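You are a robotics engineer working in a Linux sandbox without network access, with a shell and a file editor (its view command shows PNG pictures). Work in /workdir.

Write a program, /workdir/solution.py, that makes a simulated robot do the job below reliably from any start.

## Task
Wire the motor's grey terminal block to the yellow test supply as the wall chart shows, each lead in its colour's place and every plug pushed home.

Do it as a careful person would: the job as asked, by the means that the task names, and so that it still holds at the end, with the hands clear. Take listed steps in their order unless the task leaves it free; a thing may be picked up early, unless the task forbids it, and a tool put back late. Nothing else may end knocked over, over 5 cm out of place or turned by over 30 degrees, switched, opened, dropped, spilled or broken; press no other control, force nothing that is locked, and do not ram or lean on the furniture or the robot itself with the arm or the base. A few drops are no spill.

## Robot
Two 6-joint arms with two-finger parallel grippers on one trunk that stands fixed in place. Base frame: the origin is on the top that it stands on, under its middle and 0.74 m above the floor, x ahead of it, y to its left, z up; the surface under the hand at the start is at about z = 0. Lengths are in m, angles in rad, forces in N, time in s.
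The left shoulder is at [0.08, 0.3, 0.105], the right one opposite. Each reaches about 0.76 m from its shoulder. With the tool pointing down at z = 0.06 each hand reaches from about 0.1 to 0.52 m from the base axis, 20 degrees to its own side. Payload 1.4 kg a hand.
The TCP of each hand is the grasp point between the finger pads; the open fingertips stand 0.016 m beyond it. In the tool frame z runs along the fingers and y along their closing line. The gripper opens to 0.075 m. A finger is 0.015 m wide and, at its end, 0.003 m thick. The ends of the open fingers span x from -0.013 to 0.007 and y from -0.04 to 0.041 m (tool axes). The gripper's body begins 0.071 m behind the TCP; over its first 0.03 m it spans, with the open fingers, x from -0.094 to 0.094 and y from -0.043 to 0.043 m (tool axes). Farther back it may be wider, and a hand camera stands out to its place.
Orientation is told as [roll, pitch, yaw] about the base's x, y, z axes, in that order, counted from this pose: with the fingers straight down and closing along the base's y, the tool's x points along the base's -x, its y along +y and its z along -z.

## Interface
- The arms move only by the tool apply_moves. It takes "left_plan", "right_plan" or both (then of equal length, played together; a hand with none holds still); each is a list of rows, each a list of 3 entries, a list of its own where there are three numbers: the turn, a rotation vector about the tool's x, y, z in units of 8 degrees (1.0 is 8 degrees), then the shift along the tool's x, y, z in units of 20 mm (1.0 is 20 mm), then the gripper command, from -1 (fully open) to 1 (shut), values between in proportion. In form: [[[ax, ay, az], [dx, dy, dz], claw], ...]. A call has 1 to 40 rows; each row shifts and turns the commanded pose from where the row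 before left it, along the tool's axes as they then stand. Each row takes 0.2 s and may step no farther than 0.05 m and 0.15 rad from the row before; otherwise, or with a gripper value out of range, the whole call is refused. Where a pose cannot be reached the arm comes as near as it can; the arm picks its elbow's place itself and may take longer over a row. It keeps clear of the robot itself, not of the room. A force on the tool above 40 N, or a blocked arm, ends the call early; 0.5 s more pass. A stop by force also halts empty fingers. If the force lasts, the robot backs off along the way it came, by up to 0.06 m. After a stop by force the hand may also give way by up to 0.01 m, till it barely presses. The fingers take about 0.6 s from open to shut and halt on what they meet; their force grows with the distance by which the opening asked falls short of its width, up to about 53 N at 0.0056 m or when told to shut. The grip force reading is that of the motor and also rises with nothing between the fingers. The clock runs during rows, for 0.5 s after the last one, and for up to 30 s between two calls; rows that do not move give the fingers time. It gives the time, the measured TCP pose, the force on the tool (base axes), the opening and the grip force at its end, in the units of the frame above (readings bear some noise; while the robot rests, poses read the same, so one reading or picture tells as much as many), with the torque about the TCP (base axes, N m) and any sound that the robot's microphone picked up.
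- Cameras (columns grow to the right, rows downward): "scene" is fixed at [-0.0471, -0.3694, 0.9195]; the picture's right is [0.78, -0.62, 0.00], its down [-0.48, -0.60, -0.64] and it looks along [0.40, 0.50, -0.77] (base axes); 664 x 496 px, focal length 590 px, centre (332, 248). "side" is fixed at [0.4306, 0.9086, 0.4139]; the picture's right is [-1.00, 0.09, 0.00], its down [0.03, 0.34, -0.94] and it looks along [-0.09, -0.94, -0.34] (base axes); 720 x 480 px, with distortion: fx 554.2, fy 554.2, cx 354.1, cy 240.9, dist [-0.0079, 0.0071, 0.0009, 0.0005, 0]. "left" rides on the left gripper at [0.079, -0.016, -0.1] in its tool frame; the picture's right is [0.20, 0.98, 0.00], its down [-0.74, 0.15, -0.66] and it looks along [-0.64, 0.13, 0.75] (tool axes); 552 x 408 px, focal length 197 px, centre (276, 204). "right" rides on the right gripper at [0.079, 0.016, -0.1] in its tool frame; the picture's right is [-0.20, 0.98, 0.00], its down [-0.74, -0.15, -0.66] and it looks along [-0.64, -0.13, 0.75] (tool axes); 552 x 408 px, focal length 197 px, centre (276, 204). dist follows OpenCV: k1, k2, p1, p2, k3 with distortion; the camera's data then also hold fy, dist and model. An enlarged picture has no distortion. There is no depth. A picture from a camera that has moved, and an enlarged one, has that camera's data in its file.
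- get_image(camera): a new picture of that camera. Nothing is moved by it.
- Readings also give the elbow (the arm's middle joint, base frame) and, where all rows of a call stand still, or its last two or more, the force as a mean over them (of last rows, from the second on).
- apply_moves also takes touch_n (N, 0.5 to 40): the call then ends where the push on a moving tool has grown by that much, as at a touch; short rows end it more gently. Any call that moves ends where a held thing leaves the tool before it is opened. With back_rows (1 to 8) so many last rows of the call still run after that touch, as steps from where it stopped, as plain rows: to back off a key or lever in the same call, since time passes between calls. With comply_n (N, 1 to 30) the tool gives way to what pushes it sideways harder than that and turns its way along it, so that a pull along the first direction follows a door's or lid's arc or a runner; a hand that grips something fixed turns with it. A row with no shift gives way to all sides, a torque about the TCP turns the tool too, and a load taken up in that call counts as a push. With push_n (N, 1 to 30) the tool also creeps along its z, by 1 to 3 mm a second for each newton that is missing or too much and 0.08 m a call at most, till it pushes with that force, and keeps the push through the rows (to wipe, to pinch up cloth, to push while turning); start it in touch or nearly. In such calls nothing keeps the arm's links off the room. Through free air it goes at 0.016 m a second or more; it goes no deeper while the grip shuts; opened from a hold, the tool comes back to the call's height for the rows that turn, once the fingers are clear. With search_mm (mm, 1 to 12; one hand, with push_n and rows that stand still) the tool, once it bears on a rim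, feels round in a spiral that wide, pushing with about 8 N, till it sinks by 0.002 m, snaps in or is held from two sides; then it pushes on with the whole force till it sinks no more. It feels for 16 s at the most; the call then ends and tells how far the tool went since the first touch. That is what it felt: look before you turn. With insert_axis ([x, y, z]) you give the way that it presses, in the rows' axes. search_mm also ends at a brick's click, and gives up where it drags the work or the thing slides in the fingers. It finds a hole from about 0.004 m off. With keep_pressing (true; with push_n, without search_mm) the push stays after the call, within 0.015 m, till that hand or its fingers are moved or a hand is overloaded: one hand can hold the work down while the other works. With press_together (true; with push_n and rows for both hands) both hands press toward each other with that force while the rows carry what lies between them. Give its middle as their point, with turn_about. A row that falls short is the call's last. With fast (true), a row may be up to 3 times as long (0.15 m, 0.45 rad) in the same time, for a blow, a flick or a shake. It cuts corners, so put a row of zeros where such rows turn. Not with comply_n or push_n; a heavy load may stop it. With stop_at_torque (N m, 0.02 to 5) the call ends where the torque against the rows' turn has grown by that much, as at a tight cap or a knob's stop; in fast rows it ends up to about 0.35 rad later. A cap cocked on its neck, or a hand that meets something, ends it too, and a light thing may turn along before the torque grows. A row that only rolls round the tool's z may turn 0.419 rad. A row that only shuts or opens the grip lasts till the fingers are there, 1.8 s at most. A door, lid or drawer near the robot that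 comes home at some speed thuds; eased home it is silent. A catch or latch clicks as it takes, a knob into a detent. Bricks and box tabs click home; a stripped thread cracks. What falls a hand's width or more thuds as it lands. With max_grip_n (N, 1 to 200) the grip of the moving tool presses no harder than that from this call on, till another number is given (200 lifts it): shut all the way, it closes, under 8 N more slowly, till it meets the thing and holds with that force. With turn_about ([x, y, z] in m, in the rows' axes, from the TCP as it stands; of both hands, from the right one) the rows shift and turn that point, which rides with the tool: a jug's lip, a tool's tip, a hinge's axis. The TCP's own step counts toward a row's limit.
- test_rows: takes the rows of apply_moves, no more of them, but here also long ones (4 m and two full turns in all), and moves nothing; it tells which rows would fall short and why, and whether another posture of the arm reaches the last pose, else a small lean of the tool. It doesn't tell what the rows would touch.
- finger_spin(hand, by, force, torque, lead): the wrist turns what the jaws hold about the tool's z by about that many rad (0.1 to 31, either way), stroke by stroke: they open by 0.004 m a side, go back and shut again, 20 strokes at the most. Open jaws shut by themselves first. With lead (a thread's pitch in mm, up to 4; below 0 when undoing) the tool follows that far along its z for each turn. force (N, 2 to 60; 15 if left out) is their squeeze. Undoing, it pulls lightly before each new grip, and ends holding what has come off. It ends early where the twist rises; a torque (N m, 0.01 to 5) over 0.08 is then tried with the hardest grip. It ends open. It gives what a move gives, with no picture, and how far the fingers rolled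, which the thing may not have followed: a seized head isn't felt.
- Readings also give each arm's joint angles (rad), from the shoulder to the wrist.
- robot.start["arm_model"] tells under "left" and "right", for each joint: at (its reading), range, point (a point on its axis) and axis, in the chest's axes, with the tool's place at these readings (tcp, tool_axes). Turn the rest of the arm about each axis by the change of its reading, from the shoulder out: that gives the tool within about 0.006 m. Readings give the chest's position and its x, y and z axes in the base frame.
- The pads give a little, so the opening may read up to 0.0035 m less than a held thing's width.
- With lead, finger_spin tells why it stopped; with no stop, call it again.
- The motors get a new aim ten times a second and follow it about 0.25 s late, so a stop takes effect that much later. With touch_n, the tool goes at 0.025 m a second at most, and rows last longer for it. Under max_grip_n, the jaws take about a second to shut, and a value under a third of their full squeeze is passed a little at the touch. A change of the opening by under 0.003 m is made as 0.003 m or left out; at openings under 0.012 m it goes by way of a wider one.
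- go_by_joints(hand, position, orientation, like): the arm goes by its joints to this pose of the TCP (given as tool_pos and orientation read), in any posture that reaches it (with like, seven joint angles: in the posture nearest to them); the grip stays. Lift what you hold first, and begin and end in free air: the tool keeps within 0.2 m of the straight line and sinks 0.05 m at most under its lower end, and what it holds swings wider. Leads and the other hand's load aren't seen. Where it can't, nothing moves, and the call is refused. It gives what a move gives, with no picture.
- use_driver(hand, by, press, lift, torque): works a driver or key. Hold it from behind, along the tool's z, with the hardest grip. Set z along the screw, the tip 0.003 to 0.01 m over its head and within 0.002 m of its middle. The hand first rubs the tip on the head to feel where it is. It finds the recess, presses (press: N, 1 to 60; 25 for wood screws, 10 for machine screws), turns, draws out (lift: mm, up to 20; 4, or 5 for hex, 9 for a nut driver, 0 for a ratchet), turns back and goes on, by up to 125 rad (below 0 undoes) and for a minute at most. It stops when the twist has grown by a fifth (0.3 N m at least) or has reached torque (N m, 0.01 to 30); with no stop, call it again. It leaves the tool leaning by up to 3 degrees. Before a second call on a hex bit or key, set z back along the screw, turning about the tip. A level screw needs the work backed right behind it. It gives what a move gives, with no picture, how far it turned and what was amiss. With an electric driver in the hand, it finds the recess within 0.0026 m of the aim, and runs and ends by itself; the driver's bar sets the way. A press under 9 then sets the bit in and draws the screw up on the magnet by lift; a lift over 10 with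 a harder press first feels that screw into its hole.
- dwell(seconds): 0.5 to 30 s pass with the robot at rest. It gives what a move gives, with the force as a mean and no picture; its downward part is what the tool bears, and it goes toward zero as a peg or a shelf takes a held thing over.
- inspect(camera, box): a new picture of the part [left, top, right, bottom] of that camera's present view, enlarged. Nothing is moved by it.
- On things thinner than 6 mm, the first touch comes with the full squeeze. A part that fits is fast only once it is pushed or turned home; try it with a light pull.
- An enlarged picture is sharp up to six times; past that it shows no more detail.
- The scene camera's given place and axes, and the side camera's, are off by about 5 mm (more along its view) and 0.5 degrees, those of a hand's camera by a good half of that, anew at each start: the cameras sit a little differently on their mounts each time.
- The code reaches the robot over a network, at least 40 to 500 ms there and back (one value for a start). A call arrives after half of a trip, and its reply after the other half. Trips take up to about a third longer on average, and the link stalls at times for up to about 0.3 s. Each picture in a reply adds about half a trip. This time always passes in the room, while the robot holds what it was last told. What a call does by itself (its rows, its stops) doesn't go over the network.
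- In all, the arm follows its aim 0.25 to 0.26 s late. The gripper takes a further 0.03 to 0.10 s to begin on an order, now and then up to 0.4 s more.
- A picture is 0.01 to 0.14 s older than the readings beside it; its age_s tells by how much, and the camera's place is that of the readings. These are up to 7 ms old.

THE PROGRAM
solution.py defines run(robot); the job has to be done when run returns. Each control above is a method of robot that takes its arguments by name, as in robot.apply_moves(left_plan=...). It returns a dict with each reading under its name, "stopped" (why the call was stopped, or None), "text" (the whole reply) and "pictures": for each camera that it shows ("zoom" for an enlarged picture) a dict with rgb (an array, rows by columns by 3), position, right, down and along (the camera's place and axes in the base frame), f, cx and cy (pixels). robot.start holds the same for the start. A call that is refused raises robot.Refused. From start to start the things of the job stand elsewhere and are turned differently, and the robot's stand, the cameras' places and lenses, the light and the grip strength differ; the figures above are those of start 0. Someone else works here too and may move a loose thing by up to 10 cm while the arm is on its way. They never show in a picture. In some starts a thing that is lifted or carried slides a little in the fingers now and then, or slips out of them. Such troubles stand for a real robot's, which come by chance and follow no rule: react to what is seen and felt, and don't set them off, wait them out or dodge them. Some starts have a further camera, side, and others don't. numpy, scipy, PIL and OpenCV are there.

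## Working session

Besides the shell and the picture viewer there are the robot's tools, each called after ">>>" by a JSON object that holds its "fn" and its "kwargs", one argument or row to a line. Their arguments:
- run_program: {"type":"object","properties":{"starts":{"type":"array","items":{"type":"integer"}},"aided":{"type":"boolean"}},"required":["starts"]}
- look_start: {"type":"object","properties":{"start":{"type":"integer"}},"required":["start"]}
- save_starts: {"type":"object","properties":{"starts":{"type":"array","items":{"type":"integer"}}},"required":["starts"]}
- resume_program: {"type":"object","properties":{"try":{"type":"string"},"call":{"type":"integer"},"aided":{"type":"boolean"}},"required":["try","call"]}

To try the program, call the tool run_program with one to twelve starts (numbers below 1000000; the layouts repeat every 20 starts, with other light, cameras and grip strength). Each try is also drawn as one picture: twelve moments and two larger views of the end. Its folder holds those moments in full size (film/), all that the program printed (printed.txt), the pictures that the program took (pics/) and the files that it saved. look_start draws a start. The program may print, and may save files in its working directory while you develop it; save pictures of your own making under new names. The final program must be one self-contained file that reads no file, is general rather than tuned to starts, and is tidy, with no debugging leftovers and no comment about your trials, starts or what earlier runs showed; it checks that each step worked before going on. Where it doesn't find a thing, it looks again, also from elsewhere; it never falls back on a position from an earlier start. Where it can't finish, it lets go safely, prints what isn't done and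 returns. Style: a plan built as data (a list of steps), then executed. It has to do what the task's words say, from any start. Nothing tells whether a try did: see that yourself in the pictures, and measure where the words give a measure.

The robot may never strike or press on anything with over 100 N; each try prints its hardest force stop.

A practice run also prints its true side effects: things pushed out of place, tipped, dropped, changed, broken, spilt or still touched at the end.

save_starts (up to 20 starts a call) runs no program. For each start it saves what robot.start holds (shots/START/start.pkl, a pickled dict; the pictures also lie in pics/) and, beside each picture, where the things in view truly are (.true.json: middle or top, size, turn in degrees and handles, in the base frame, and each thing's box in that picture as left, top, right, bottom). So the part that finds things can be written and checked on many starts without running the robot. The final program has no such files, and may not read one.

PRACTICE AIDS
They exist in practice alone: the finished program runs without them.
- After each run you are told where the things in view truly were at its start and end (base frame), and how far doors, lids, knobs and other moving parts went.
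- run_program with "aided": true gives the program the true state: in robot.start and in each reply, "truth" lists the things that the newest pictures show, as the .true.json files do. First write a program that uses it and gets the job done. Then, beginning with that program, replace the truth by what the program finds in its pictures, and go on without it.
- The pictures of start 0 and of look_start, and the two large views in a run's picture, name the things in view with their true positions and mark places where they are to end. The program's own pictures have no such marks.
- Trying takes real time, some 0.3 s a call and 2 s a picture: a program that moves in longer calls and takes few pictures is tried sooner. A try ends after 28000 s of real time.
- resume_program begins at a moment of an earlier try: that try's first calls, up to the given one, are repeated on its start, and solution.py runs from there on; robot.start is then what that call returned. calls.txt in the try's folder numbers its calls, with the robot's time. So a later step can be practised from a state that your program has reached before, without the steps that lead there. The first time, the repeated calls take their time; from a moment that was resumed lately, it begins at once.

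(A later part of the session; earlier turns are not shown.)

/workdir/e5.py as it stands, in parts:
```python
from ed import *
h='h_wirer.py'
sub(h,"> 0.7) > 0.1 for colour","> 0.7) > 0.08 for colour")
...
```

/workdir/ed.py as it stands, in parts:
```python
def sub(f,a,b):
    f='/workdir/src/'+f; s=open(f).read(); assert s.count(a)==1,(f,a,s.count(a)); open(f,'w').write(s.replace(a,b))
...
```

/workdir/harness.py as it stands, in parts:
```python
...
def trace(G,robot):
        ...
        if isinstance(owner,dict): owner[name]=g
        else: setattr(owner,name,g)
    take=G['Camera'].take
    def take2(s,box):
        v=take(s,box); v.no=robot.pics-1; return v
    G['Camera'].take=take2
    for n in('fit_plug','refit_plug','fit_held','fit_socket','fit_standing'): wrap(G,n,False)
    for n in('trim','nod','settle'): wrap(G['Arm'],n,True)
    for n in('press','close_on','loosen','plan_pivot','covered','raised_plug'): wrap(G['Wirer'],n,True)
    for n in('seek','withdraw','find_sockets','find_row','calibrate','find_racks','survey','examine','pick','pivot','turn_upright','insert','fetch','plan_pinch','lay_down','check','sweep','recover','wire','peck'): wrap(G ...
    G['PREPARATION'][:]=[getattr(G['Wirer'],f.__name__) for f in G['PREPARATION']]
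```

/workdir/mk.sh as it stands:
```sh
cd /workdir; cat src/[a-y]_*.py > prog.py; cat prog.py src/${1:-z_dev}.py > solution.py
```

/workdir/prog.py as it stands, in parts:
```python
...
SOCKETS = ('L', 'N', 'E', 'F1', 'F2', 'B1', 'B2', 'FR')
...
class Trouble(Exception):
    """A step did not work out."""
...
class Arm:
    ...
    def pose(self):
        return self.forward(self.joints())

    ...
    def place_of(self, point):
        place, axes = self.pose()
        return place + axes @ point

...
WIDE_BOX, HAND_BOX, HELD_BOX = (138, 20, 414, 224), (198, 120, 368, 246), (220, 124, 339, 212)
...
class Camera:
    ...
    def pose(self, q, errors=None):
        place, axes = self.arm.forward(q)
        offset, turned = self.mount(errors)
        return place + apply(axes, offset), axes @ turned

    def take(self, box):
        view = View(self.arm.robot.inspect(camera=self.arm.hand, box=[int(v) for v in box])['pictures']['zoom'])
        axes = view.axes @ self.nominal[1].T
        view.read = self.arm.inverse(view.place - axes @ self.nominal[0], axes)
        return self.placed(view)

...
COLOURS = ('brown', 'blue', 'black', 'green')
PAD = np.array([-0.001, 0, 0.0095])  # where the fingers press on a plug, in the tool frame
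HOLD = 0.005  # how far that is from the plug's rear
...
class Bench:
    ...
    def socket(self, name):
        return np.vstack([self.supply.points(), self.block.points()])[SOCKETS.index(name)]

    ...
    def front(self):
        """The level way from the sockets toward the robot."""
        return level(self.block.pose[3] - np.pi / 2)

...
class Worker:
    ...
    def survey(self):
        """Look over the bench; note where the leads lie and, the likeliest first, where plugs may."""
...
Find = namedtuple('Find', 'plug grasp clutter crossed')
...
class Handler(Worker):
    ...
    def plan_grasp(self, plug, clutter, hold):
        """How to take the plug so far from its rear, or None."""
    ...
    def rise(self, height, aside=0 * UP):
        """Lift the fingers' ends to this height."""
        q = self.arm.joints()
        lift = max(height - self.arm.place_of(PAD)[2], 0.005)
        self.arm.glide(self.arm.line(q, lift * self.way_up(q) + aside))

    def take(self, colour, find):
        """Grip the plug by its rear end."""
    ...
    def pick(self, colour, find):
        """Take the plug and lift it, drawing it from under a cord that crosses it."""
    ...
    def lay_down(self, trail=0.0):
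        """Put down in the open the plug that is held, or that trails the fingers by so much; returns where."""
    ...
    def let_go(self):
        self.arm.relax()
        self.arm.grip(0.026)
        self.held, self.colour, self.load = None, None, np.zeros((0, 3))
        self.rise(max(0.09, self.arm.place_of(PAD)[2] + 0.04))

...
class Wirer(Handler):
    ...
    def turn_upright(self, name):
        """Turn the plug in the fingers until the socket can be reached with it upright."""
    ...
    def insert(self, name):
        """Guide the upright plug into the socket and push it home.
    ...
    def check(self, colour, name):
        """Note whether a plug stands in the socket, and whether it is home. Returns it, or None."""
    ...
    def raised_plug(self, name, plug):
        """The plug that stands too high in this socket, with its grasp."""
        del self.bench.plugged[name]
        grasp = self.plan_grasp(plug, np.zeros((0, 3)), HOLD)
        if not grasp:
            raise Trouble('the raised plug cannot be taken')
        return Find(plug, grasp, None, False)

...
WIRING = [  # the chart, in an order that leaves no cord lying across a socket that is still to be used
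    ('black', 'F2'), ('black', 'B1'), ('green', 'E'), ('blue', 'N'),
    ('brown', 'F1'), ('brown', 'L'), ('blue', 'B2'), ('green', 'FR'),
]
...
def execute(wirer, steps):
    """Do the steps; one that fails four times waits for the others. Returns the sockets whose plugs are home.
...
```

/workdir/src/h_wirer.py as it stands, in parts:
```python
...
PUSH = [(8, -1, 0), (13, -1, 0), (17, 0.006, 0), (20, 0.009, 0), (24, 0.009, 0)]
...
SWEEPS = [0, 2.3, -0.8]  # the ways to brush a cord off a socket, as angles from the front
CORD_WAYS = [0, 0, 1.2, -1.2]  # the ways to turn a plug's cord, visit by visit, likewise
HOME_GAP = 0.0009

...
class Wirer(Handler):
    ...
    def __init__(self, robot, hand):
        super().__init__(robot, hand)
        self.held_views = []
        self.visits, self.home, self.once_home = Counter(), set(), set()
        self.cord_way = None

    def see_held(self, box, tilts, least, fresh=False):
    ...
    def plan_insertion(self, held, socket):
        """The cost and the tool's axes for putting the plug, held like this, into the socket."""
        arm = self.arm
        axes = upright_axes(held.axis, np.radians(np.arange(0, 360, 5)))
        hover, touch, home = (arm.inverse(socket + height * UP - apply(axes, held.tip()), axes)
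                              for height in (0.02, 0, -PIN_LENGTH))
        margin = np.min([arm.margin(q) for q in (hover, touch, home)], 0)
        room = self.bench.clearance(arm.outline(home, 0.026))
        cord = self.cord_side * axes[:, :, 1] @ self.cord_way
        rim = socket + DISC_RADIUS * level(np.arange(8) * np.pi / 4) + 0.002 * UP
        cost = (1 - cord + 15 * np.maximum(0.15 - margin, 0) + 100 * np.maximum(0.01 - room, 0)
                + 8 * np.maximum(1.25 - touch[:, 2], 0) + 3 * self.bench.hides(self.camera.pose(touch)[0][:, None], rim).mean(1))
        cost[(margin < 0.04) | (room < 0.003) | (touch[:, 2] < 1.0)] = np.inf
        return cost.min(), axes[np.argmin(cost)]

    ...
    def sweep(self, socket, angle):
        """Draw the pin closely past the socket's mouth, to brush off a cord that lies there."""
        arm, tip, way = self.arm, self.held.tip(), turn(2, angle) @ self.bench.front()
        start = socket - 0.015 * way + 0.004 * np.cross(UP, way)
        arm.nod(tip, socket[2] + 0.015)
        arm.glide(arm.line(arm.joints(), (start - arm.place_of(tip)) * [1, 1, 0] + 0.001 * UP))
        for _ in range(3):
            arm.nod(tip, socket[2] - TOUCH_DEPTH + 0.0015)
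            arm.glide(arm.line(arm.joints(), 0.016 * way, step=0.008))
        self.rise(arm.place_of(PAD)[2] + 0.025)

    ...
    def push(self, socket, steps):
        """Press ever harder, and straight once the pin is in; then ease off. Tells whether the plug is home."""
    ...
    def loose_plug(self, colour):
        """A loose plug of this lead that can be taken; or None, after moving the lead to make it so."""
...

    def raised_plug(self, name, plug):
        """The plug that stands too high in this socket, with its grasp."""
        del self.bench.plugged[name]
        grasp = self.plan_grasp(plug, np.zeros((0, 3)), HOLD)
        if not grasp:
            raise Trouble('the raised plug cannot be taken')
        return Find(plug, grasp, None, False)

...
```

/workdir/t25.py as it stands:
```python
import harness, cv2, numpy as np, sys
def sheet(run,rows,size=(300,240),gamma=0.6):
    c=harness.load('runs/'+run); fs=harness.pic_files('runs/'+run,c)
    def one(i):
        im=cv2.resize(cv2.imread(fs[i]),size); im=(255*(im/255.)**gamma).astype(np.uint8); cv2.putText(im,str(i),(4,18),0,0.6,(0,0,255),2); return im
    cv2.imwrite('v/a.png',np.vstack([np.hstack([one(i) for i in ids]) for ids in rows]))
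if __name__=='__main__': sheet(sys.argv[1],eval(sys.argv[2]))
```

View /workdir/v/a.png

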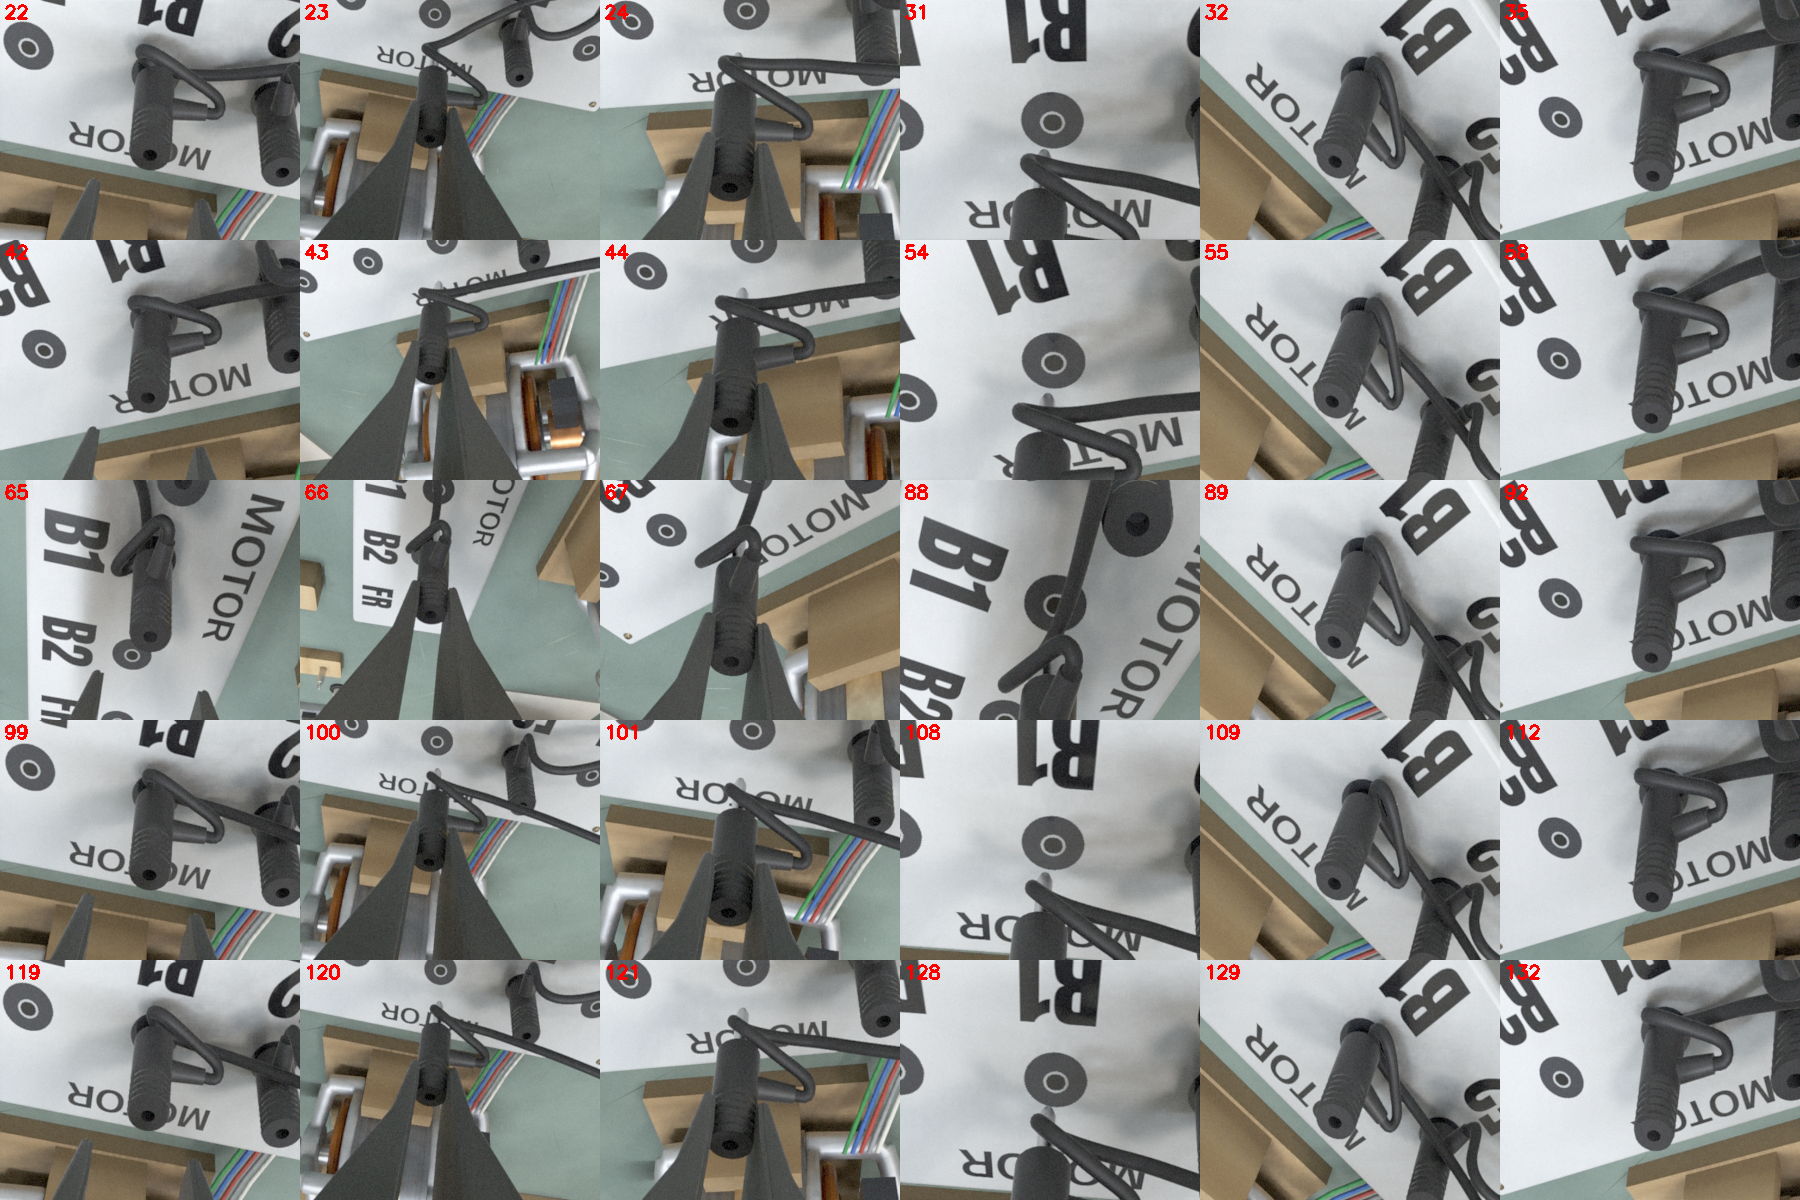

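```bash
cd /workdir; sed -n 1,45p src/a_head.py; cat > res_cfg.py <<'E'
RUN='024_start48'
def dev(w):
    for c,n in WIRING[:2]: w.bench.plugged[n]=c; w.visits[n]=1
    w.home.add('F2'); w.once_home.add('F2'); w.arm.opening=0
    w.leads={c:np.zeros((0,3)) for c in COLOURS}
    say=w.arm.robot.say
    plug=w.check('black','B1'); find=w.raised_plug('B1',plug)
    w.pick('black',find)
    def look(tag):
        w.camera.take(HAND_BOX); say('LOOK',tag,w.arm.place_of(PAD),w.arm.pose()[1][:,2])
    look('out')
    for h in (0.14,0.17,0.2,0.24,0.28):
        try: w.rise(h); look(h)
        except Trouble as e: say('no',h,e); break
    w.cord_way=w.bench.front()
    w.turn_upright('B1'); w.insert('B1'); w.bench.plugged['B1']='black'; w.let_go(); w.check('black','B1')
E
bash mk.sh z_res
```

```text
"""Wire the motor's terminal block to the test supply as the wall chart shows.

One arm does the work. It calibrates itself on the sockets, then takes the plugs one by one:
it picks a plug up by its rear end, turns it upright in the fingers by leaning its pin on the
side of a wooden rack, guides the pin into its socket by eye and pushes it home.
"""
from collections import Counter, defaultdict, namedtuple
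from contextlib import suppress
from copy import copy
from itertools import product

import cv2
import numpy as np
from scipy.optimize import least_squares
from scipy.sparse.csgraph import dijkstra
from scipy.spatial import cKDTree, distance_matrix
from scipy.spatial.transform import Rotation

# The parts' dimensions (m).
SOCKET_PITCH, DISC_RADIUS, RING_HEIGHT = 0.042, 0.008, 0.0008
SUPPLY_TOP, BLOCK_TOP = 0.055, 0.040
RACK_TOP, RACK_LENGTH, RACK_WIDTH, RACK_PITCH, RACK_HOLE = 0.024, 0.15, 0.025, 0.038, 0.0023
BODY_RADIUS, BODY_LENGTH, PIN_RADIUS, PIN_LENGTH, TIP_RADIUS = 0.00645, 0.031, 0.002, 0.018, 0.0013
BOSS_FROM_REAR, BOSS_REACH, BOSS_RADIUS, REAR_RADIUS, REAR_HOLE = 0.020, 0.0155, 0.003, 0.006, 0.0022
CORD_LENGTH = 0.42

SOCKETS = ('L', 'N', 'E', 'F1', 'F2', 'B1', 'B2', 'FR')
UP = np.array([0.0, 0.0, 1.0])


class Trouble(Exception):
    """A step did not work out."""


class Snag(Trouble):
    """Something holds the hand back."""


# ---------------------------------------------------------------------------- geometry

def unit(v):
    return v / np.linalg.norm(v, axis=-1, keepdims=True)


def dot(a, b):
```

>>> {"fn": "resume_program", "kwargs": {
  "try": "024_start48",
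  "call": 292
}}

```text
start 48: the program ran to its end; ended at 560 s after 143 calls; force stops 0; side effects: none; picture: runs/026_start48/film.png
truly, at the start (base frame, m): black lead middle [0.186, 0.211, 0.01]; black plug middle [0.202, 0.392, 0.007], turned 102.0 degrees; black plug middle [0.188, 0.004, 0.005], turned -172.0 degrees; green lead middle [0.203, 0.217, 0.011]; green plug middle [0.231, 0.396, 0.007], turned 169.0 degrees; green plug middle [0.236, 0.007, 0.007], turned 130.0 degrees; brown lead middle [0.266, 0.06, 0.012]; brown plug middle [0.241, 0.255, 0.006], turned -94.0 degrees; brown plug middle [0.222, -0.036, 0.007], turned -85.0 degrees; blue lead middle [0.243, 0.076, 0.009]; blue plug middle [0.151, 0.268, 0.007], turned -62.0 degrees; inlet filter middle [0.415, -0.25, 0.014], turned -90.0 degrees; valve diaphragm middle [0.35, -0.275, 0.007], turned 90.0 degrees; valve plunger middle [0.337, -0.21, 0.019], turned 90.0 degrees; valve diaphragm middle [0.29, -0.275, 0.007], turned 90.0 degrees; valve diaphragm middle [0.23, -0.275, 0.007], turned 90.0 degrees
truly, at the end (base frame, m): black lead middle [0.383, 0.111, 0.057]; black plug middle [0.416, 0.034, 0.05], turned 84.0 degrees; black plug middle [0.41, 0.071, 0.047], turned -169.0 degrees; green lead middle [0.311, 0.232, 0.006]; green plug middle [0.419, 0.381, 0.006], turned 143.0 degrees; green plug middle [0.235, 0.03, 0.007], turned 98.0 degrees; brown lead middle [0.265, 0.059, 0.012]; brown plug middle [0.242, 0.254, 0.007], turned -93.0 degrees; brown plug middle [0.219, -0.036, 0.007], turned -88.0 degrees; blue lead middle [0.244, 0.076, 0.009]; blue plug middle [0.151, 0.268, 0.007], turned -62.0 degrees; valve diaphragm middle [0.23,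 -0.275, 0.007], turned 90.0 degrees; valve diaphragm middle [0.35, -0.275, 0.007], turned 90.0 degrees; inlet filter middle [0.415, -0.25, 0.014], turned -90.0 degrees; valve leaflet middle [0.594, -0.435, 0.133], turned -90.0 degrees
```

```bash
cd /workdir; grep -E "LOOK|no |pop|snap|fit_standing|covered|> sweep|> peck|TROUBLE|> pivot|fit_held|Error" runs/026_start48/dev.txt | sed -e 's/  */ /g' | cut -c1-150; python3 t25.py 026_start48 "[[5,6,7,8],[9,10,11,12],[13,14,15,16]]"
```

```text
[7 t412 p2] fit_standing ((V0 V1) (. .) [0.4186 0.0302 0.0393]) -> (Plug([421. 30. 57.] ax[-0. -0. -1.] boss[0. 1. 0.]) 0.6352) GAP 2.4 0.64
[12 t420 p4] fit_standing ((V2 V3) (. .) [0.4186 0.0302 0.0393]) -> (Plug([420. 30. 57.] ax[-0. -0. -1.] boss[0. 1. 0.]) 0.6972) GAP 2.3 0.70
[32 t445 p5] ! apply_moves ['heard: pop']
[33 t445 p6] LOOK out [0.4153 0.0335 0.1044] [ 0.2516 0.0017 -0.9678]
[35 t446 p7] LOOK 0.14 [0.4135 0.0352 0.1427] [ 0.2563 -0.0009 -0.9666]
[37 t448 p8] LOOK 0.17 [0.4138 0.0347 0.1718] [ 0.3319 -0.0607 -0.9413]
[39 t449 p9] LOOK 0.2 [0.4117 0.0366 0.2038] [ 0.3738 -0.0935 -0.9228]
[41 t450 p10] LOOK 0.24 [0.4098 0.0417 0.247 ] [ 0.4524 -0.1539 -0.8785]
[43 t452 p11] LOOK 0.28 [0.4098 0.0465 0.2821] [ 0.5228 -0.2084 -0.8266]
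[44 t452 p12] fit_held ((V11) (.) .) -> (Held(a16.1 rear[-7.4 0.6 6.6] tip[ 6.2 0.4 53.7]) 0.4973) 
[48 t460 p13] fit_held ((V12) (.) .) -> (Held(a16.6 rear[-7.5 0.7 6.6] tip[ 6.4 0.1 53.6]) 0.545) 
[52 t465 p15] fit_held ((V12 V14) (. .) .) -> (Held(a16.5 rear[-7.4 0.6 6.4] tip[ 6.6 0.6 53.4]) 0.5148) 
[54 t465 p17] covered ([0.4181 0.0311 0.0393] (brown blue black green)) -> False 
[59 t470 p18] fit_held ((V12 V14 V17) (. . .) .) -> (Held(a16.4 rear[-7.2 0.6 6.2] tip[ 6.6 0.5 53.2]) 0.5161) 
[59 t470 p18] > peck ([0.4181 0.0311 0.0393] 0.0033 [0. 0. 0.])
[80 t491 p21] fit_held ((V20) (.) .) -> (Held(a15.7 rear[-7. 0.6 5.9] tip[ 6.3 0.6 53.1]) 0.5355) 
[80 t491 p21] > peck ([0.4181 0.0311 0.0393] 0.003477 [ 0.0014 -0.0005 0. ])
[107 t517 p24] fit_held ((V23) (.) .) -> (Held(a15.7 rear[-7.1 0.6 6. ] tip[ 6.2 0.5 53.2]) 0.5283) 
[107 t517 p24] > peck ([0.4181 0.0311 0.0393] 0.003045 [ 0.0026 -0.0011 0. ])
[123 t534 p26] ! apply_moves ['heard: snap']
[138 t553 p28] fit_standing ((V26 V27) (. .) [0.4186 0.0302 0.0393]) -> (Plug([420. 30. 57.] ax[-0. -0. -1.] boss[0.3 1. 0. ]) 0.6905) GAP 2.0 0.69
[143 t560 p30] fit_standing ((V28 V29) (. .) [0.4186 0.0302 0.0393]) -> (Plug([420. 30. 57.] ax[-0. -0. -1.] boss[-0.5 -0.9 0. ]) 0.6879) GAP 2.4 0.69
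```

View /workdir/v/a.png

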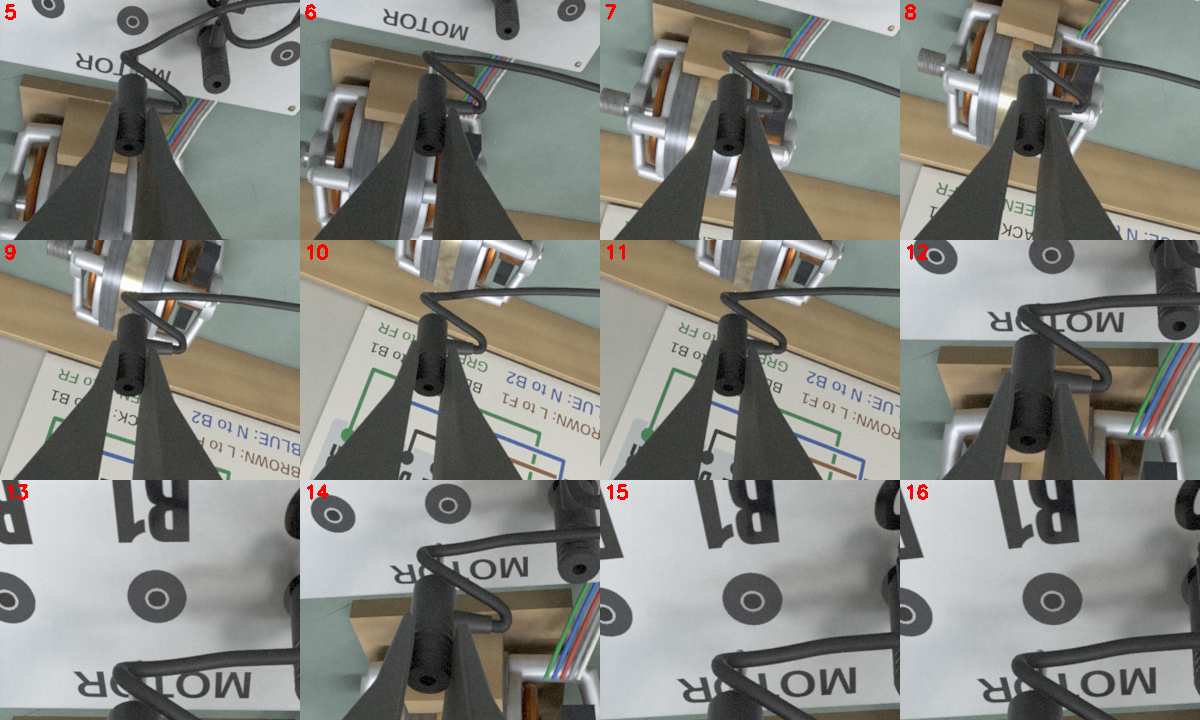

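```bash
cd /workdir; cat > e6.py <<'E'
from ed import *
sub('h_wirer.py',"\n        self.cord_way = None","")
sub('h_wirer.py',"@ self.cord_way","@ self.bench.front()")
sub('h_wirer.py',"CORD_WAYS = [0, 0, 1.2, -1.2]  # the ways to turn a plug's cord, visit by visit, likewise\n","")
s=open('src/h_wirer.py').read(); i=s.index("    def raised_plug(")
s=s[:i]+'''    def mend(self, colour, name, plug):
        """Push a plug that has slid up home again.

        One that has not been home stands on a cord: it is drawn out and laid down, where the cord can untwist.
        """
        del self.bench.plugged[name]
        find = Find(plug, self.plan_grasp(plug, np.zeros((0, 3)), HOLD), None, False)
        if not find.grasp:
            raise Trouble('the raised plug cannot be taken')
        if name in self.once_home:
            self.once_home.remove(name)
            self.take(colour, find)
            self.push(self.bench.socket(name), PUSH)
            self.leave(name)
        else:
            self.pick(colour, find)
            self.lay_down()

    def leave(self, name):
        """Let go of the plug in the socket and check it; after the last one, all are to be checked again."""
        colour = self.bench.plugged[name] = self.colour
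        self.let_go()
        if len(self.bench.plugged) == len(SOCKETS):
            self.home.clear()
        self.check(colour, name)

    def wire(self, colour, name):
        """Make one try at getting a plug of this lead home in the socket."""
        standing = self.check(colour, name) if self.visits[name] else None
        if name in self.home:
            return
        if standing:
            return self.mend(colour, name, standing)
        self.once_home.discard(name)
        find = self.loose_plug(colour)
        if find:
            self.pick(colour, find)
            self.turn_upright(name)
            self.guesses[colour] = []
            self.insert(name)
            self.leave(name)

'''
open('src/h_wirer.py','w').write(s)
E
python3 e6.py; sed -i "s/'covered','raised_plug')/'covered')/; s/'recover','wire','peck')/'recover','wire','peck','mend')/" harness.py; grep -n "raised_plug" summ.py
cat > res_cfg.py <<'E'
RUN='024_start48'
def dev(w):
    for c,n in WIRING[:2]: w.bench.plugged[n]=c; w.visits[n]=1
    w.home.add('F2'); w.once_home.add('F2'); w.arm.opening=0
    w.survey()
    globals()['TRIES']=8
    execute(w,WIRING[:2])
E
bash mk.sh z_res; tail -c 300 src/h_wirer.py | cat -A | tail -4
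```

```text
28:        elif s.startswith('raised_plug'): line+=' RAISED'
            self.guesses[colour] = []$
            self.insert(name)$
            self.leave(name)$
$
```

>>> {"fn": "resume_program", "kwargs": {
  "try": "024_start48",
  "call": 292
}}

```text
start 48: the program ran to its end; ended at 1277 s after 615 calls; force stops 1, the hardest at 40 N; side effects: none; picture: runs/027_start48/film.png
truly, at the start (base frame, m): black lead middle [0.186, 0.211, 0.01]; black plug middle [0.202, 0.392, 0.007], turned 102.0 degrees; black plug middle [0.188, 0.004, 0.005], turned -172.0 degrees; green lead middle [0.203, 0.217, 0.011]; green plug middle [0.231, 0.396, 0.007], turned 169.0 degrees; green plug middle [0.236, 0.007, 0.007], turned 130.0 degrees; brown lead middle [0.266, 0.06, 0.012]; brown plug middle [0.241, 0.255, 0.006], turned -94.0 degrees; brown plug middle [0.222, -0.036, 0.007], turned -85.0 degrees; blue lead middle [0.243, 0.076, 0.009]; blue plug middle [0.151, 0.268, 0.007], turned -62.0 degrees; inlet filter middle [0.415, -0.25, 0.014], turned -90.0 degrees; valve diaphragm middle [0.35, -0.275, 0.007], turned 90.0 degrees; valve plunger middle [0.337, -0.21, 0.019], turned 90.0 degrees; valve diaphragm middle [0.29, -0.275, 0.007], turned 90.0 degrees; valve diaphragm middle [0.23, -0.275, 0.007], turned 90.0 degrees
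truly, at the end (base frame, m): black lead middle [0.254, 0.1, 0.022]; black plug middle [0.171, 0.151, 0.008], turned -128.0 degrees; black plug middle [0.41, 0.071, 0.047], turned -168.0 degrees; green lead middle [0.311, 0.232, 0.006]; green plug middle [0.419, 0.381, 0.006], turned 143.0 degrees; green plug middle [0.235, 0.03, 0.007], turned 98.0 degrees; brown lead middle [0.265, 0.059, 0.012]; brown plug middle [0.242, 0.254, 0.007], turned -93.0 degrees; brown plug middle [0.219, -0.036, 0.007], turned -88.0 degrees; blue lead middle [0.244, 0.076, 0.009]; blue plug middle [0.151, 0.267, 0.007], turned -62.0 degrees; valve diaphragm middle [0.23, -0.275, 0.007], turned 90.0 degrees; valve diaphragm middle [0.35, -0.275, 0.007], turned 90.0 degrees; inlet filter middle [0.415, -0.25, 0.014], turned -90.0 degrees; valve leaflet middle [0.594, -0.435, 0.133], turned -90.0 degrees
The black lead to B1: the socket cannot be reached with the plug held like this
```

```bash
cd /workdir; sed -i "s/s.startswith('raised_plug')/s.startswith(('raised_plug','> mend'))/" summ.py; python3 summ.py 027_start48 | cut -c1-500; grep -E "> wire|> mend|lay_down|> pick|pop|snap|fit_standing|fit_plug|TROUBLE|> pivot|fit_held|Error|stopped" runs/027_start48/dev.txt | sed -e 's/  */ /g' | cut -c1-175
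```

```text
== 027_start48
 S
[31 t438 p18] black B1: CHECK(2.6 0.69)(2.5 0.69) RAISED PICK@41(420,30,57 c0.07 o0.026 t15) w12.2 POP
[61 t485 p23] black F2: CHECK(-0.3 0.74) B1: CHECK(1.4 0.26)(-0.1 0.25) e PICK@83(177,99,6 c0.77 o0.026 t-75) w12.0 -87 P16g9 24 INS@116 24 24 24 * 24 *~~~ DONE CHECK(4.8 0.70)(4.8 0.70)
[181 t647 p50] black B1: CHECK(4.8 0.70)(4.8 0.70) RAISED PICK@191(420,31,60 c0.07 o0.026 t15) w12.2 POP
[209 t689 p55] black F2: CHECK(-0.4 0.74) B1: CHECK(1.4 0.26)(-0.3 0.24) e PICK@231(191,105,6 c0.34 o0.026 t90 X) w12.0 91 P24g8 25 INS@268 25 25 25 *~ DONE CHECK(2.6 0.72)(2.0 0.73)
[322 t850 p79] black B1: CHECK(2.5 0.73)(2.4 0.72) RAISED PICK@332(419,30,57 c0.14 o0.026 t-7) w11.8 POP
[352 t896 p84] black F2: CHECK(-0.5 0.73) B1: CHECK(0.5 0.27)(-0.2 0.25) e e S e PICK@426(156,148,6 c0.77 o0.026 t-75) w11.8 -76 P16g9 12 INS@461 11 !!@466 insert the socket cannot be reached with the plug held like this;
[472 t1071 p126] black B1: CHECK(0.7 0.28)(0.7 0.24) e PICK@489(175,90,14 c0.43 o0.026 t98) w11.8 88 P24g9 29 INS@521 29 29 29 *~ DONE CHECK(3.0 0.72)(2.6 0.72)
[578 t1223 p148] black B1: CHECK(3.0 0.72)(2.6 0.72) RAISED PICK@588(419,31,57 c0.07 o0.026 t15) w12.0 POP
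[609 t1267 p153] black F2: CHECK(-0.4 0.74) END t1277
[31 t438 p18] > wire (black B1)
[36 t448 p20] fit_standing ((V18 V19) (. .) [0.4186 0.0302 0.0393]) -> (Plug([420. 30. 57.] ax[-0. -0. -1.] boss[0. 1. 0.]) 0.6922) GAP 2.6 0.69
[41 t455 p22] fit_standing ((V20 V21) (. .) [0.4186 0.0302 0.0393]) -> (Plug([420. 30. 57.] ax[-0. -0. -1.] boss[0. 1. 0.]) 0.6855) GAP 2.5 0.69
[41 t455 p22] > mend (black B1 Plug([420. 30. 57.] ax[-0. -0. -1.] boss[0. 1. 0.]))
[41 t455 p22] > pick (black Find(Plug([420. 30. 57.] ax[-0. -0. -1.] boss[0. 1. 0.]) Grasp(c0.07 o0.026 t15)))
[45 t461 p23] refit_plug (V22 . Plug([420. 30. 57.] ax[-0. -0. -1.] boss[0. 1. 0.])) -> (Plug([418. 31. 57.] ax[ 0. 0. -1.] boss[-0. 1. 0.]) 0.795369) 
[56 t476 p23] ! apply_moves ['heard: pop']
[56 t476 p23] > lay_down ()
[61 t485 p23] lay_down -> [0.175 0.1008 0. ] 
[61 t485 p23] > wire (black F2)
[66 t492 p25] fit_standing ((V23 V24) (. .) [0.4187 0.0722 0.0393]) -> (Plug([419. 72. 55.] ax[-0. -0. -1.] boss[-0.5 0.9 0. ]) 0.7375) GAP -0.3 0.74
[66 t492 p25] > wire (black B1)
[71 t499 p27] fit_standing ((V25 V26) (. .) [0.4186 0.0302 0.0393]) -> (Plug([418. 30. 56.] ax[-0. -0. -1.] boss[1. 0.3 0. ]) 0.2645) GAP 1.4 0.26
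[76 t506 p29] fit_standing ((V27 V28) (. .) [0.4186 0.0302 0.0393]) -> (Plug([417. 30. 55.] ax[-0. -0. -1.] boss[-0.7 -0.7 0. ]) 0.2491) GAP -0.1 0.25
[83 t515 p32] fit_plug ((V29 V30 V31) (. . .) [0.175 0.1008 0.0064]) -> (Plug([177. 99. 12.] ax[ 0.73 -0.67 0.11] boss[0.7 0.7 0.2]) 0.8087 1.5263667) 
[83 t515 p32] > pick (black Find(Plug([177. 99. 6.] ax[ 0.74 -0.68 0. ] boss[0.7 0.7 0.2]) Grasp(c0.77 o0.026 t-75)))
[87 t521 p33] refit_plug (V32 . Plug([177. 99. 6.] ax[ 0.74 -0.68 0. ] boss[0.7 0.7 0.2])) -> (Plug([181. 96. 6.] ax[ 0.76 -0.65 0. ] boss[0.6 0.8 0.2]) 0.9312883) 
[98 t536 p34] fit_held ((V33) (.) .) -> (Held(a-86.9 rear[ 3.7 0.7 12.3] tip[-45.3 0.7 14.9]) 0.5773) 
[98 t536 p34] > pivot (0.2793)
[116 t562 p35] fit_held ((V34) (.) .) -> (Held(a23.9 rear[-5.9 0.7 8.3] tip[14. 0.7 53.1]) 0.6161) 
[121 t572 p36] fit_held ((V35) (.) .) -> (Held(a24.2 rear[-6.1 0.6 8.5] tip[14. 0.4 53.2]) 0.5544) 
[124 t575 p38] fit_held ((V35 V37) (. .) .) -> (Held(a24.1 rear[-6. 0.9 8.3] tip[14. 0.6 53. ]) 0.5427) 
[130 t579 p41] fit_held ((V35 V37 V40) (. . .) .) -> (Held(a24.4 rear[-6.3 0.6 8.7] tip[13.9 0.6 53.4]) 0.5539) 
[145 t594 p44] fit_held ((V43) (.) .) -> (Held(a24.5 rear[-6.4 0.7 8.8] tip[14. 0.3 53.3]) 0.5423) 
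[161 t621 p46] ! apply_moves ['heard: snap']
[176 t640 p48] fit_standing ((V46 V47) (. .) [0.4186 0.0302 0.0393]) -> (Plug([420. 31. 60.] ax[-0. -0. -1.] boss[0. 1. 0.]) 0.7041) GAP 4.8 0.70
[181 t647 p50] fit_standing ((V48 V49) (. .) [0.4186 0.0302 0.0393]) -> (Plug([420. 31. 60.] ax[-0. -0. -1.] boss[0. 1. 0.]) 0.6985) GAP 4.8 0.70
[181 t647 p50] > wire (black B1)
[186 t655 p52] fit_standing ((V50 V51) (. .) [0.4186 0.0302 0.0393]) -> (Plug([420. 30. 60.] ax[-0. -0. -1.] boss[0. 1. 0.]) 0.704) GAP 4.8 0.70
[191 t662 p54] fit_standing ((V52 V53) (. .) [0.4186 0.0302 0.0393]) -> (Plug([420. 31. 60.] ax[-0. -0. -1.] boss[0. 1. 0.]) 0.6984) GAP 4.8 0.70
[191 t662 p54] > mend (black B1 Plug([420. 31. 60.] ax[-0. -0. -1.] boss[0. 1. 0.]))
[191 t662 p54] > pick (black Find(Plug([420. 31. 60.] ax[-0. -0. -1.] boss[0. 1. 0.]) Grasp(c0.07 o0.026 t15)))
[195 t667 p55] refit_plug (V54 . Plug([420. 31. 60.] ax[-0. -0. -1.] boss[0. 1. 0.])) -> (Plug([418. 31. 60.] ax[ 0. 0. -1.] boss[0.1 1. 0. ]) 0.6795733) 
[204 t680 p55] ! apply_moves ['heard: pop']
[204 t680 p55] > lay_down ()
[209 t689 p55] lay_down -> [0.175 0.1008 0. ] 
[209 t689 p55] > wire (black F2)
[214 t695 p57] fit_standing ((V55 V56) (. .) [0.4187 0.0722 0.0393]) -> (Plug([419. 72. 54.] ax[-0. -0. -1.] boss[-0.5 0.9 0. ]) 0.7384) GAP -0.4 0.74
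[214 t695 p57] > wire (black B1)
[219 t702 p59] fit_standing ((V57 V58) (. .) [0.4186 0.0302 0.0393]) -> (Plug([417. 31. 56.] ax[-0. -0. -1.] boss[-0.5 -0.9 0. ]) 0.2626) GAP 1.4 0.26
[224 t710 p61] fit_standing ((V59 V60) (. .) [0.4186 0.0302 0.0393]) -> (Plug([418. 29. 55.] ax[-0. -0. -1.] boss[-0.7 -0.7 0. ]) 0.2397) GAP -0.3 0.24
[231 t719 p64] fit_plug ((V61 V62 V63) (. . .) [0.175 0.1008 0.0064]) -> (Plug([191. 105. 10.] ax[0.94 0.34 0.02] boss[-0.3 0.9 0. ]) 0.7923 1.4887748) 
[231 t719 p64] > pick (black Find(Plug([191. 105. 6.] ax[0.94 0.34 0. ] boss[-0.3 0.9 0. ]) Grasp(c0.34 o0.026 t90) CROSSED))
[235 t728 p65] refit_plug (V64 . Plug([191. 105. 6.] ax[0.94 0.34 0. ] boss[-0.3 0.9 0. ])) -> (Plug([192. 103. 6.] ax[0.95 0.31 0. ] boss[-0.3 0.9 0. ]) 0.74429035) 
[250 t747 p66] fit_held ((V65) (.) .) -> (Held(a90.9 rear[-5.2 0.5 9.8] tip[43.8 -0.1 9. ]) 0.5675) 
[250 t747 p66] > pivot (0.4189)
[268 t775 p67] fit_held ((V66) (.) .) -> (Held(a25.0 rear[-5. 0.6 7.5] tip[15.7 0.2 51.9]) 0.6732) 
[273 t787 p68] fit_held ((V67) (.) .) -> (Held(a25.2 rear[-5.2 0.7 7.6] tip[15.7 0.3 51.9]) 0.7256) 
[277 t792 p70] fit_held ((V67 V69) (. .) .) -> (Held(a25.2 rear[-5.3 0.7 7.7] tip[15.6 0.3 52. ]) 0.7321) 
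[284 t798 p73] fit_held ((V67 V69 V72) (. . .) .) -> (Held(a25.0 rear[-5.1 0.7 7.5] tip[15.7 0.3 51.9]) 0.7056) 
[301 t818 p75] ! apply_moves ['heard: snap', 'stopped in row 16 (left hand): the force on the tool passed its limit at 40 N (the readings are from after the stop); the command
[317 t843 p77] fit_standing ((V75 V76) (. .) [0.4186 0.0302 0.0393]) -> (Plug([419. 30. 57.] ax[-0. -0. -1.] boss[-1. -0.3 0. ]) 0.7233) GAP 2.6 0.72
[322 t850 p79] fit_standing ((V77 V78) (. .) [0.4186 0.0302 0.0393]) -> (Plug([419. 30. 57.] ax[-0. -0. -1.] boss[-0.7 0.7 0. ]) 0.7261) GAP 2.0 0.73
[322 t850 p79] > wire (black B1)
[327 t857 p81] fit_standing ((V79 V80) (. .) [0.4186 0.0302 0.0393]) -> (Plug([419. 30. 57.] ax[-0. -0. -1.] boss[-1. -0.3 0. ]) 0.7277) GAP 2.5 0.73
[332 t864 p83] fit_standing ((V81 V82) (. .) [0.4186 0.0302 0.0393]) -> (Plug([419. 30. 57.] ax[-0. -0. -1.] boss[-0.7 0.7 0. ]) 0.7168) GAP 2.4 0.72
[332 t864 p83] > mend (black B1 Plug([419. 30. 57.] ax[-0. -0. -1.] boss[-0.7 0.7 0. ]))
[332 t864 p83] > pick (black Find(Plug([419. 30. 57.] ax[-0. -0. -1.] boss[-0.7 0.7 0. ]) Grasp(c0.14 o0.026 t-7)))
[336 t872 p84] refit_plug (V83 . Plug([419. 30. 57.] ax[-0. -0. -1.] boss[-0.7 0.7 0. ])) -> (Plug([419. 33. 57.] ax[ 0. 0. -1.] boss[-0.8 0.6 0. ]) 0.542327) 
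[347 t887 p84] ! apply_moves ['heard: pop']
[347 t887 p84] > lay_down ()
[352 t896 p84] lay_down -> [0.175 0.1008 0. ] 
[352 t896 p84] > wire (black F2)
[357 t906 p86] fit_standing ((V84 V85) (. .) [0.4187 0.0722 0.0393]) -> (Plug([419. 72. 54.] ax[-0. -0. -1.] boss[-0.5 0.9 0. ]) 0.7345) GAP -0.5 0.73
[357 t906 p86] > wire (black B1)
[362 t913 p88] fit_standing ((V86 V87) (. .) [0.4186 0.0302 0.0393]) -> (Plug([417. 31. 55.] ax[-0. -0. -1.] boss[-1. 0. 0.]) 0.2702) GAP 0.5 0.27
[367 t920 p90] fit_standing ((V88 V89) (. .) [0.4186 0.0302 0.0393]) -> (Plug([417. 30. 55.] ax[-0. -0. -1.] boss[-0.7 -0.7 0. ]) 0.2534) GAP -0.2 0.25
[374 t930 p93] fit_plug ((V90 V91 V92) (. . .) [0.175 0.1008 0.0064]) -> (Plug([163. 133. 8.] ax[-0.72 -0.68 -0.09] boss[ 0.7 -0.7 -0.3]) 0.4927 0.78734285) 
[381 t942 p96] fit_plug ((V93 V94 V95) (. . .) [0.4186 0.0302 0.0593]) -> (Plug([424. 31. 28.] ax[ 0.45 0.03 -0.89] boss[-0.2 -1. -0.2]) 0.5896 0.097127914) 
[390 t960 p100] fit_plug ((V96 V97 V98 V99) (. . . .) [0.4239 0.0311 0.0276]) -> (Plug([424. 35. 31.] ax[ 0.52 0.39 -0.76] boss[-0.7 0.7 -0.1]) 0.5476 0.84174496) 
[426 t1002 p121] fit_plug ((V118 V119 V120) (. . .) [0.1562 0.1498 0.005 ]) -> (Plug([156. 148. 9.] ax[ 0.88 -0.48 0.05] boss[-0.5 -0.9 -0.2]) 0.7933 1.496432) 
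[426 t1002 p121] > pick (black Find(Plug([156. 148. 6.] ax[ 0.88 -0.48 0. ] boss[-0.5 -0.9 -0.2]) Grasp(c0.77 o0.026 t-75)))
[430 t1009 p122] refit_plug (V121 . Plug([156. 148. 6.] ax[ 0.88 -0.48 0. ] boss[-0.5 -0.9 -0.2])) -> (Plug([159. 146. 6.] ax[ 0.87 -0.49 0. ] boss[-0.5 -0.9 -0.2]) 0.8192587)
[443 t1026 p123] fit_held ((V122) (.) .) -> (Held(a-75.5 rear[ 4.5 0.8 11.5] tip[-42.9 0.5 23.8]) 0.5482) 
[443 t1026 p123] > pivot (0.2793)
[461 t1051 p124] fit_held ((V123) (.) .) -> (Held(a12.1 rear[-2. 0.9 8.1] tip[ 8.3 0.5 56. ]) 0.5385) 
[465 t1060 p125] fit_held ((V124) (.) .) -> (Held(a11.0 rear[-0.3 0.8 6. ] tip[ 9. 0.2 54.1]) 0.6432) 
[466 t1060 p126] TROUBLE in insert the socket cannot be reached with the plug held like this
[467 t1062 p126] > lay_down ()
[472 t1071 p126] lay_down -> [0.175 0.1008 0. ] 
[472 t1071 p126] > wire (black B1)
[477 t1079 p128] fit_standing ((V126 V127) (. .) [0.4186 0.0302 0.0393]) -> (Plug([418. 30. 55.] ax[-0. -0. -1.] boss[-1. 0.3 0. ]) 0.2766) GAP 0.7 0.28
[482 t1086 p130] fit_standing ((V128 V129) (. .) [0.4186 0.0302 0.0393]) -> (Plug([417. 30. 56.] ax[-0. -0. -1.] boss[-0.7 -0.7 0. ]) 0.2434) GAP 0.7 0.24
[489 t1096 p133] fit_plug ((V130 V131 V132) (. . .) [0.175 0.1008 0.0064]) -> (Plug([175. 90. 14.] ax[0.95 0.14 0.28] boss[-0. 0.9 -0.3]) 0.8043 1.3387696) 
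[489 t1096 p133] > pick (black Find(Plug([175. 90. 14.] ax[0.95 0.14 0.28] boss[-0. 0.9 -0.3]) Grasp(c0.43 o0.026 t98)))
[493 t1105 p134] refit_plug (V133 . Plug([175. 90. 14.] ax[0.95 0.14 0.28] boss[-0. 0.9 -0.3])) -> (Plug([176. 89. 14.] ax[0.95 0.16 0.28] boss[-0.1 0.9 -0.3]) 0.8553974) 
[503 t1120 p135] fit_held ((V134) (.) .) -> (Held(a87.8 rear[-7.5 0.6 9.7] tip[41.5 1.2 11.6]) 0.62) 
[503 t1120 p135] > pivot (0.4189)
[521 t1148 p136] fit_held ((V135) (.) .) -> (Held(a28.7 rear[-7. 0.6 8.1] tip[16.6 0.5 51.1]) 0.668) 
[526 t1160 p137] fit_held ((V136) (.) .) -> (Held(a28.9 rear[-7.1 0.8 8.3] tip[16.6 0.4 51.2]) 0.7429) 
[529 t1163 p139] fit_held ((V136 V138) (. .) .) -> (Held(a28.9 rear[-7.2 0.9 8.3] tip[16.5 0.4 51.2]) 0.7366) 
[534 t1166 p142] fit_held ((V136 V138 V141) (. . .) .) -> (Held(a28.6 rear[-6.9 0.7 8. ] tip[16.6 0.4 51. ]) 0.7303) 
[558 t1194 p144] ! apply_moves ['heard: snap']
[573 t1215 p146] fit_standing ((V144 V145) (. .) [0.4186 0.0302 0.0393]) -> (Plug([419. 31. 58.] ax[-0. -0. -1.] boss[-0.7 0.7 0. ]) 0.7216) GAP 3.0 0.72
[578 t1223 p148] fit_standing ((V146 V147) (. .) [0.4186 0.0302 0.0393]) -> (Plug([419. 31. 57.] ax[-0. -0. -1.] boss[-0.7 -0.7 0. ]) 0.7193) GAP 2.6 0.72
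[578 t1223 p148] > wire (black B1)
[583 t1230 p150] fit_standing ((V148 V149) (. .) [0.4186 0.0302 0.0393]) -> (Plug([418. 31. 58.] ax[-0. -0. -1.] boss[-0.9 -0.5 0. ]) 0.7219) GAP 3.0 0.72
[588 t1237 p152] fit_standing ((V150 V151) (. .) [0.4186 0.0302 0.0393]) -> (Plug([419. 31. 57.] ax[-0. -0. -1.] boss[-0.7 -0.7 0. ]) 0.7186) GAP 2.6 0.72
[588 t1237 p152] > mend (black B1 Plug([419. 31. 57.] ax[-0. -0. -1.] boss[-0.7 -0.7 0. ]))
[588 t1237 p152] > pick (black Find(Plug([419. 31. 57.] ax[-0. -0. -1.] boss[-0.7 -0.7 0. ]) Grasp(c0.07 o0.026 t15)))
[592 t1242 p153] refit_plug (V152 . Plug([419. 31. 57.] ax[-0. -0. -1.] boss[-0.7 -0.7 0. ])) -> (Plug([415. 33. 57.] ax[ 0. 0. -1.] boss[-0.6 -0.8 0. ]) 0.74063015) 
[604 t1258 p153] ! apply_moves ['heard: pop']
[604 t1258 p153] > lay_down ()
[609 t1267 p153] lay_down -> [0.175 0.1008 0. ] 
[609 t1267 p153] > wire (black F2)
[614 t1275 p155] fit_standing ((V153 V154) (. .) [0.4187 0.0722 0.0393]) -> (Plug([419. 72. 54.] ax[-0. -0. -1.] boss[-0.5 0.9 0. ]) 0.7391) GAP -0.4 0.74
```

```bash
cd /workdir; python3 t25.py 027_start48 "[[29,30,33,34,35,46],[61,62,65,66,67,75],[118,119,122,123,124,124],[130,131,134,135,136,144]]"
```

```text
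(no output)
```

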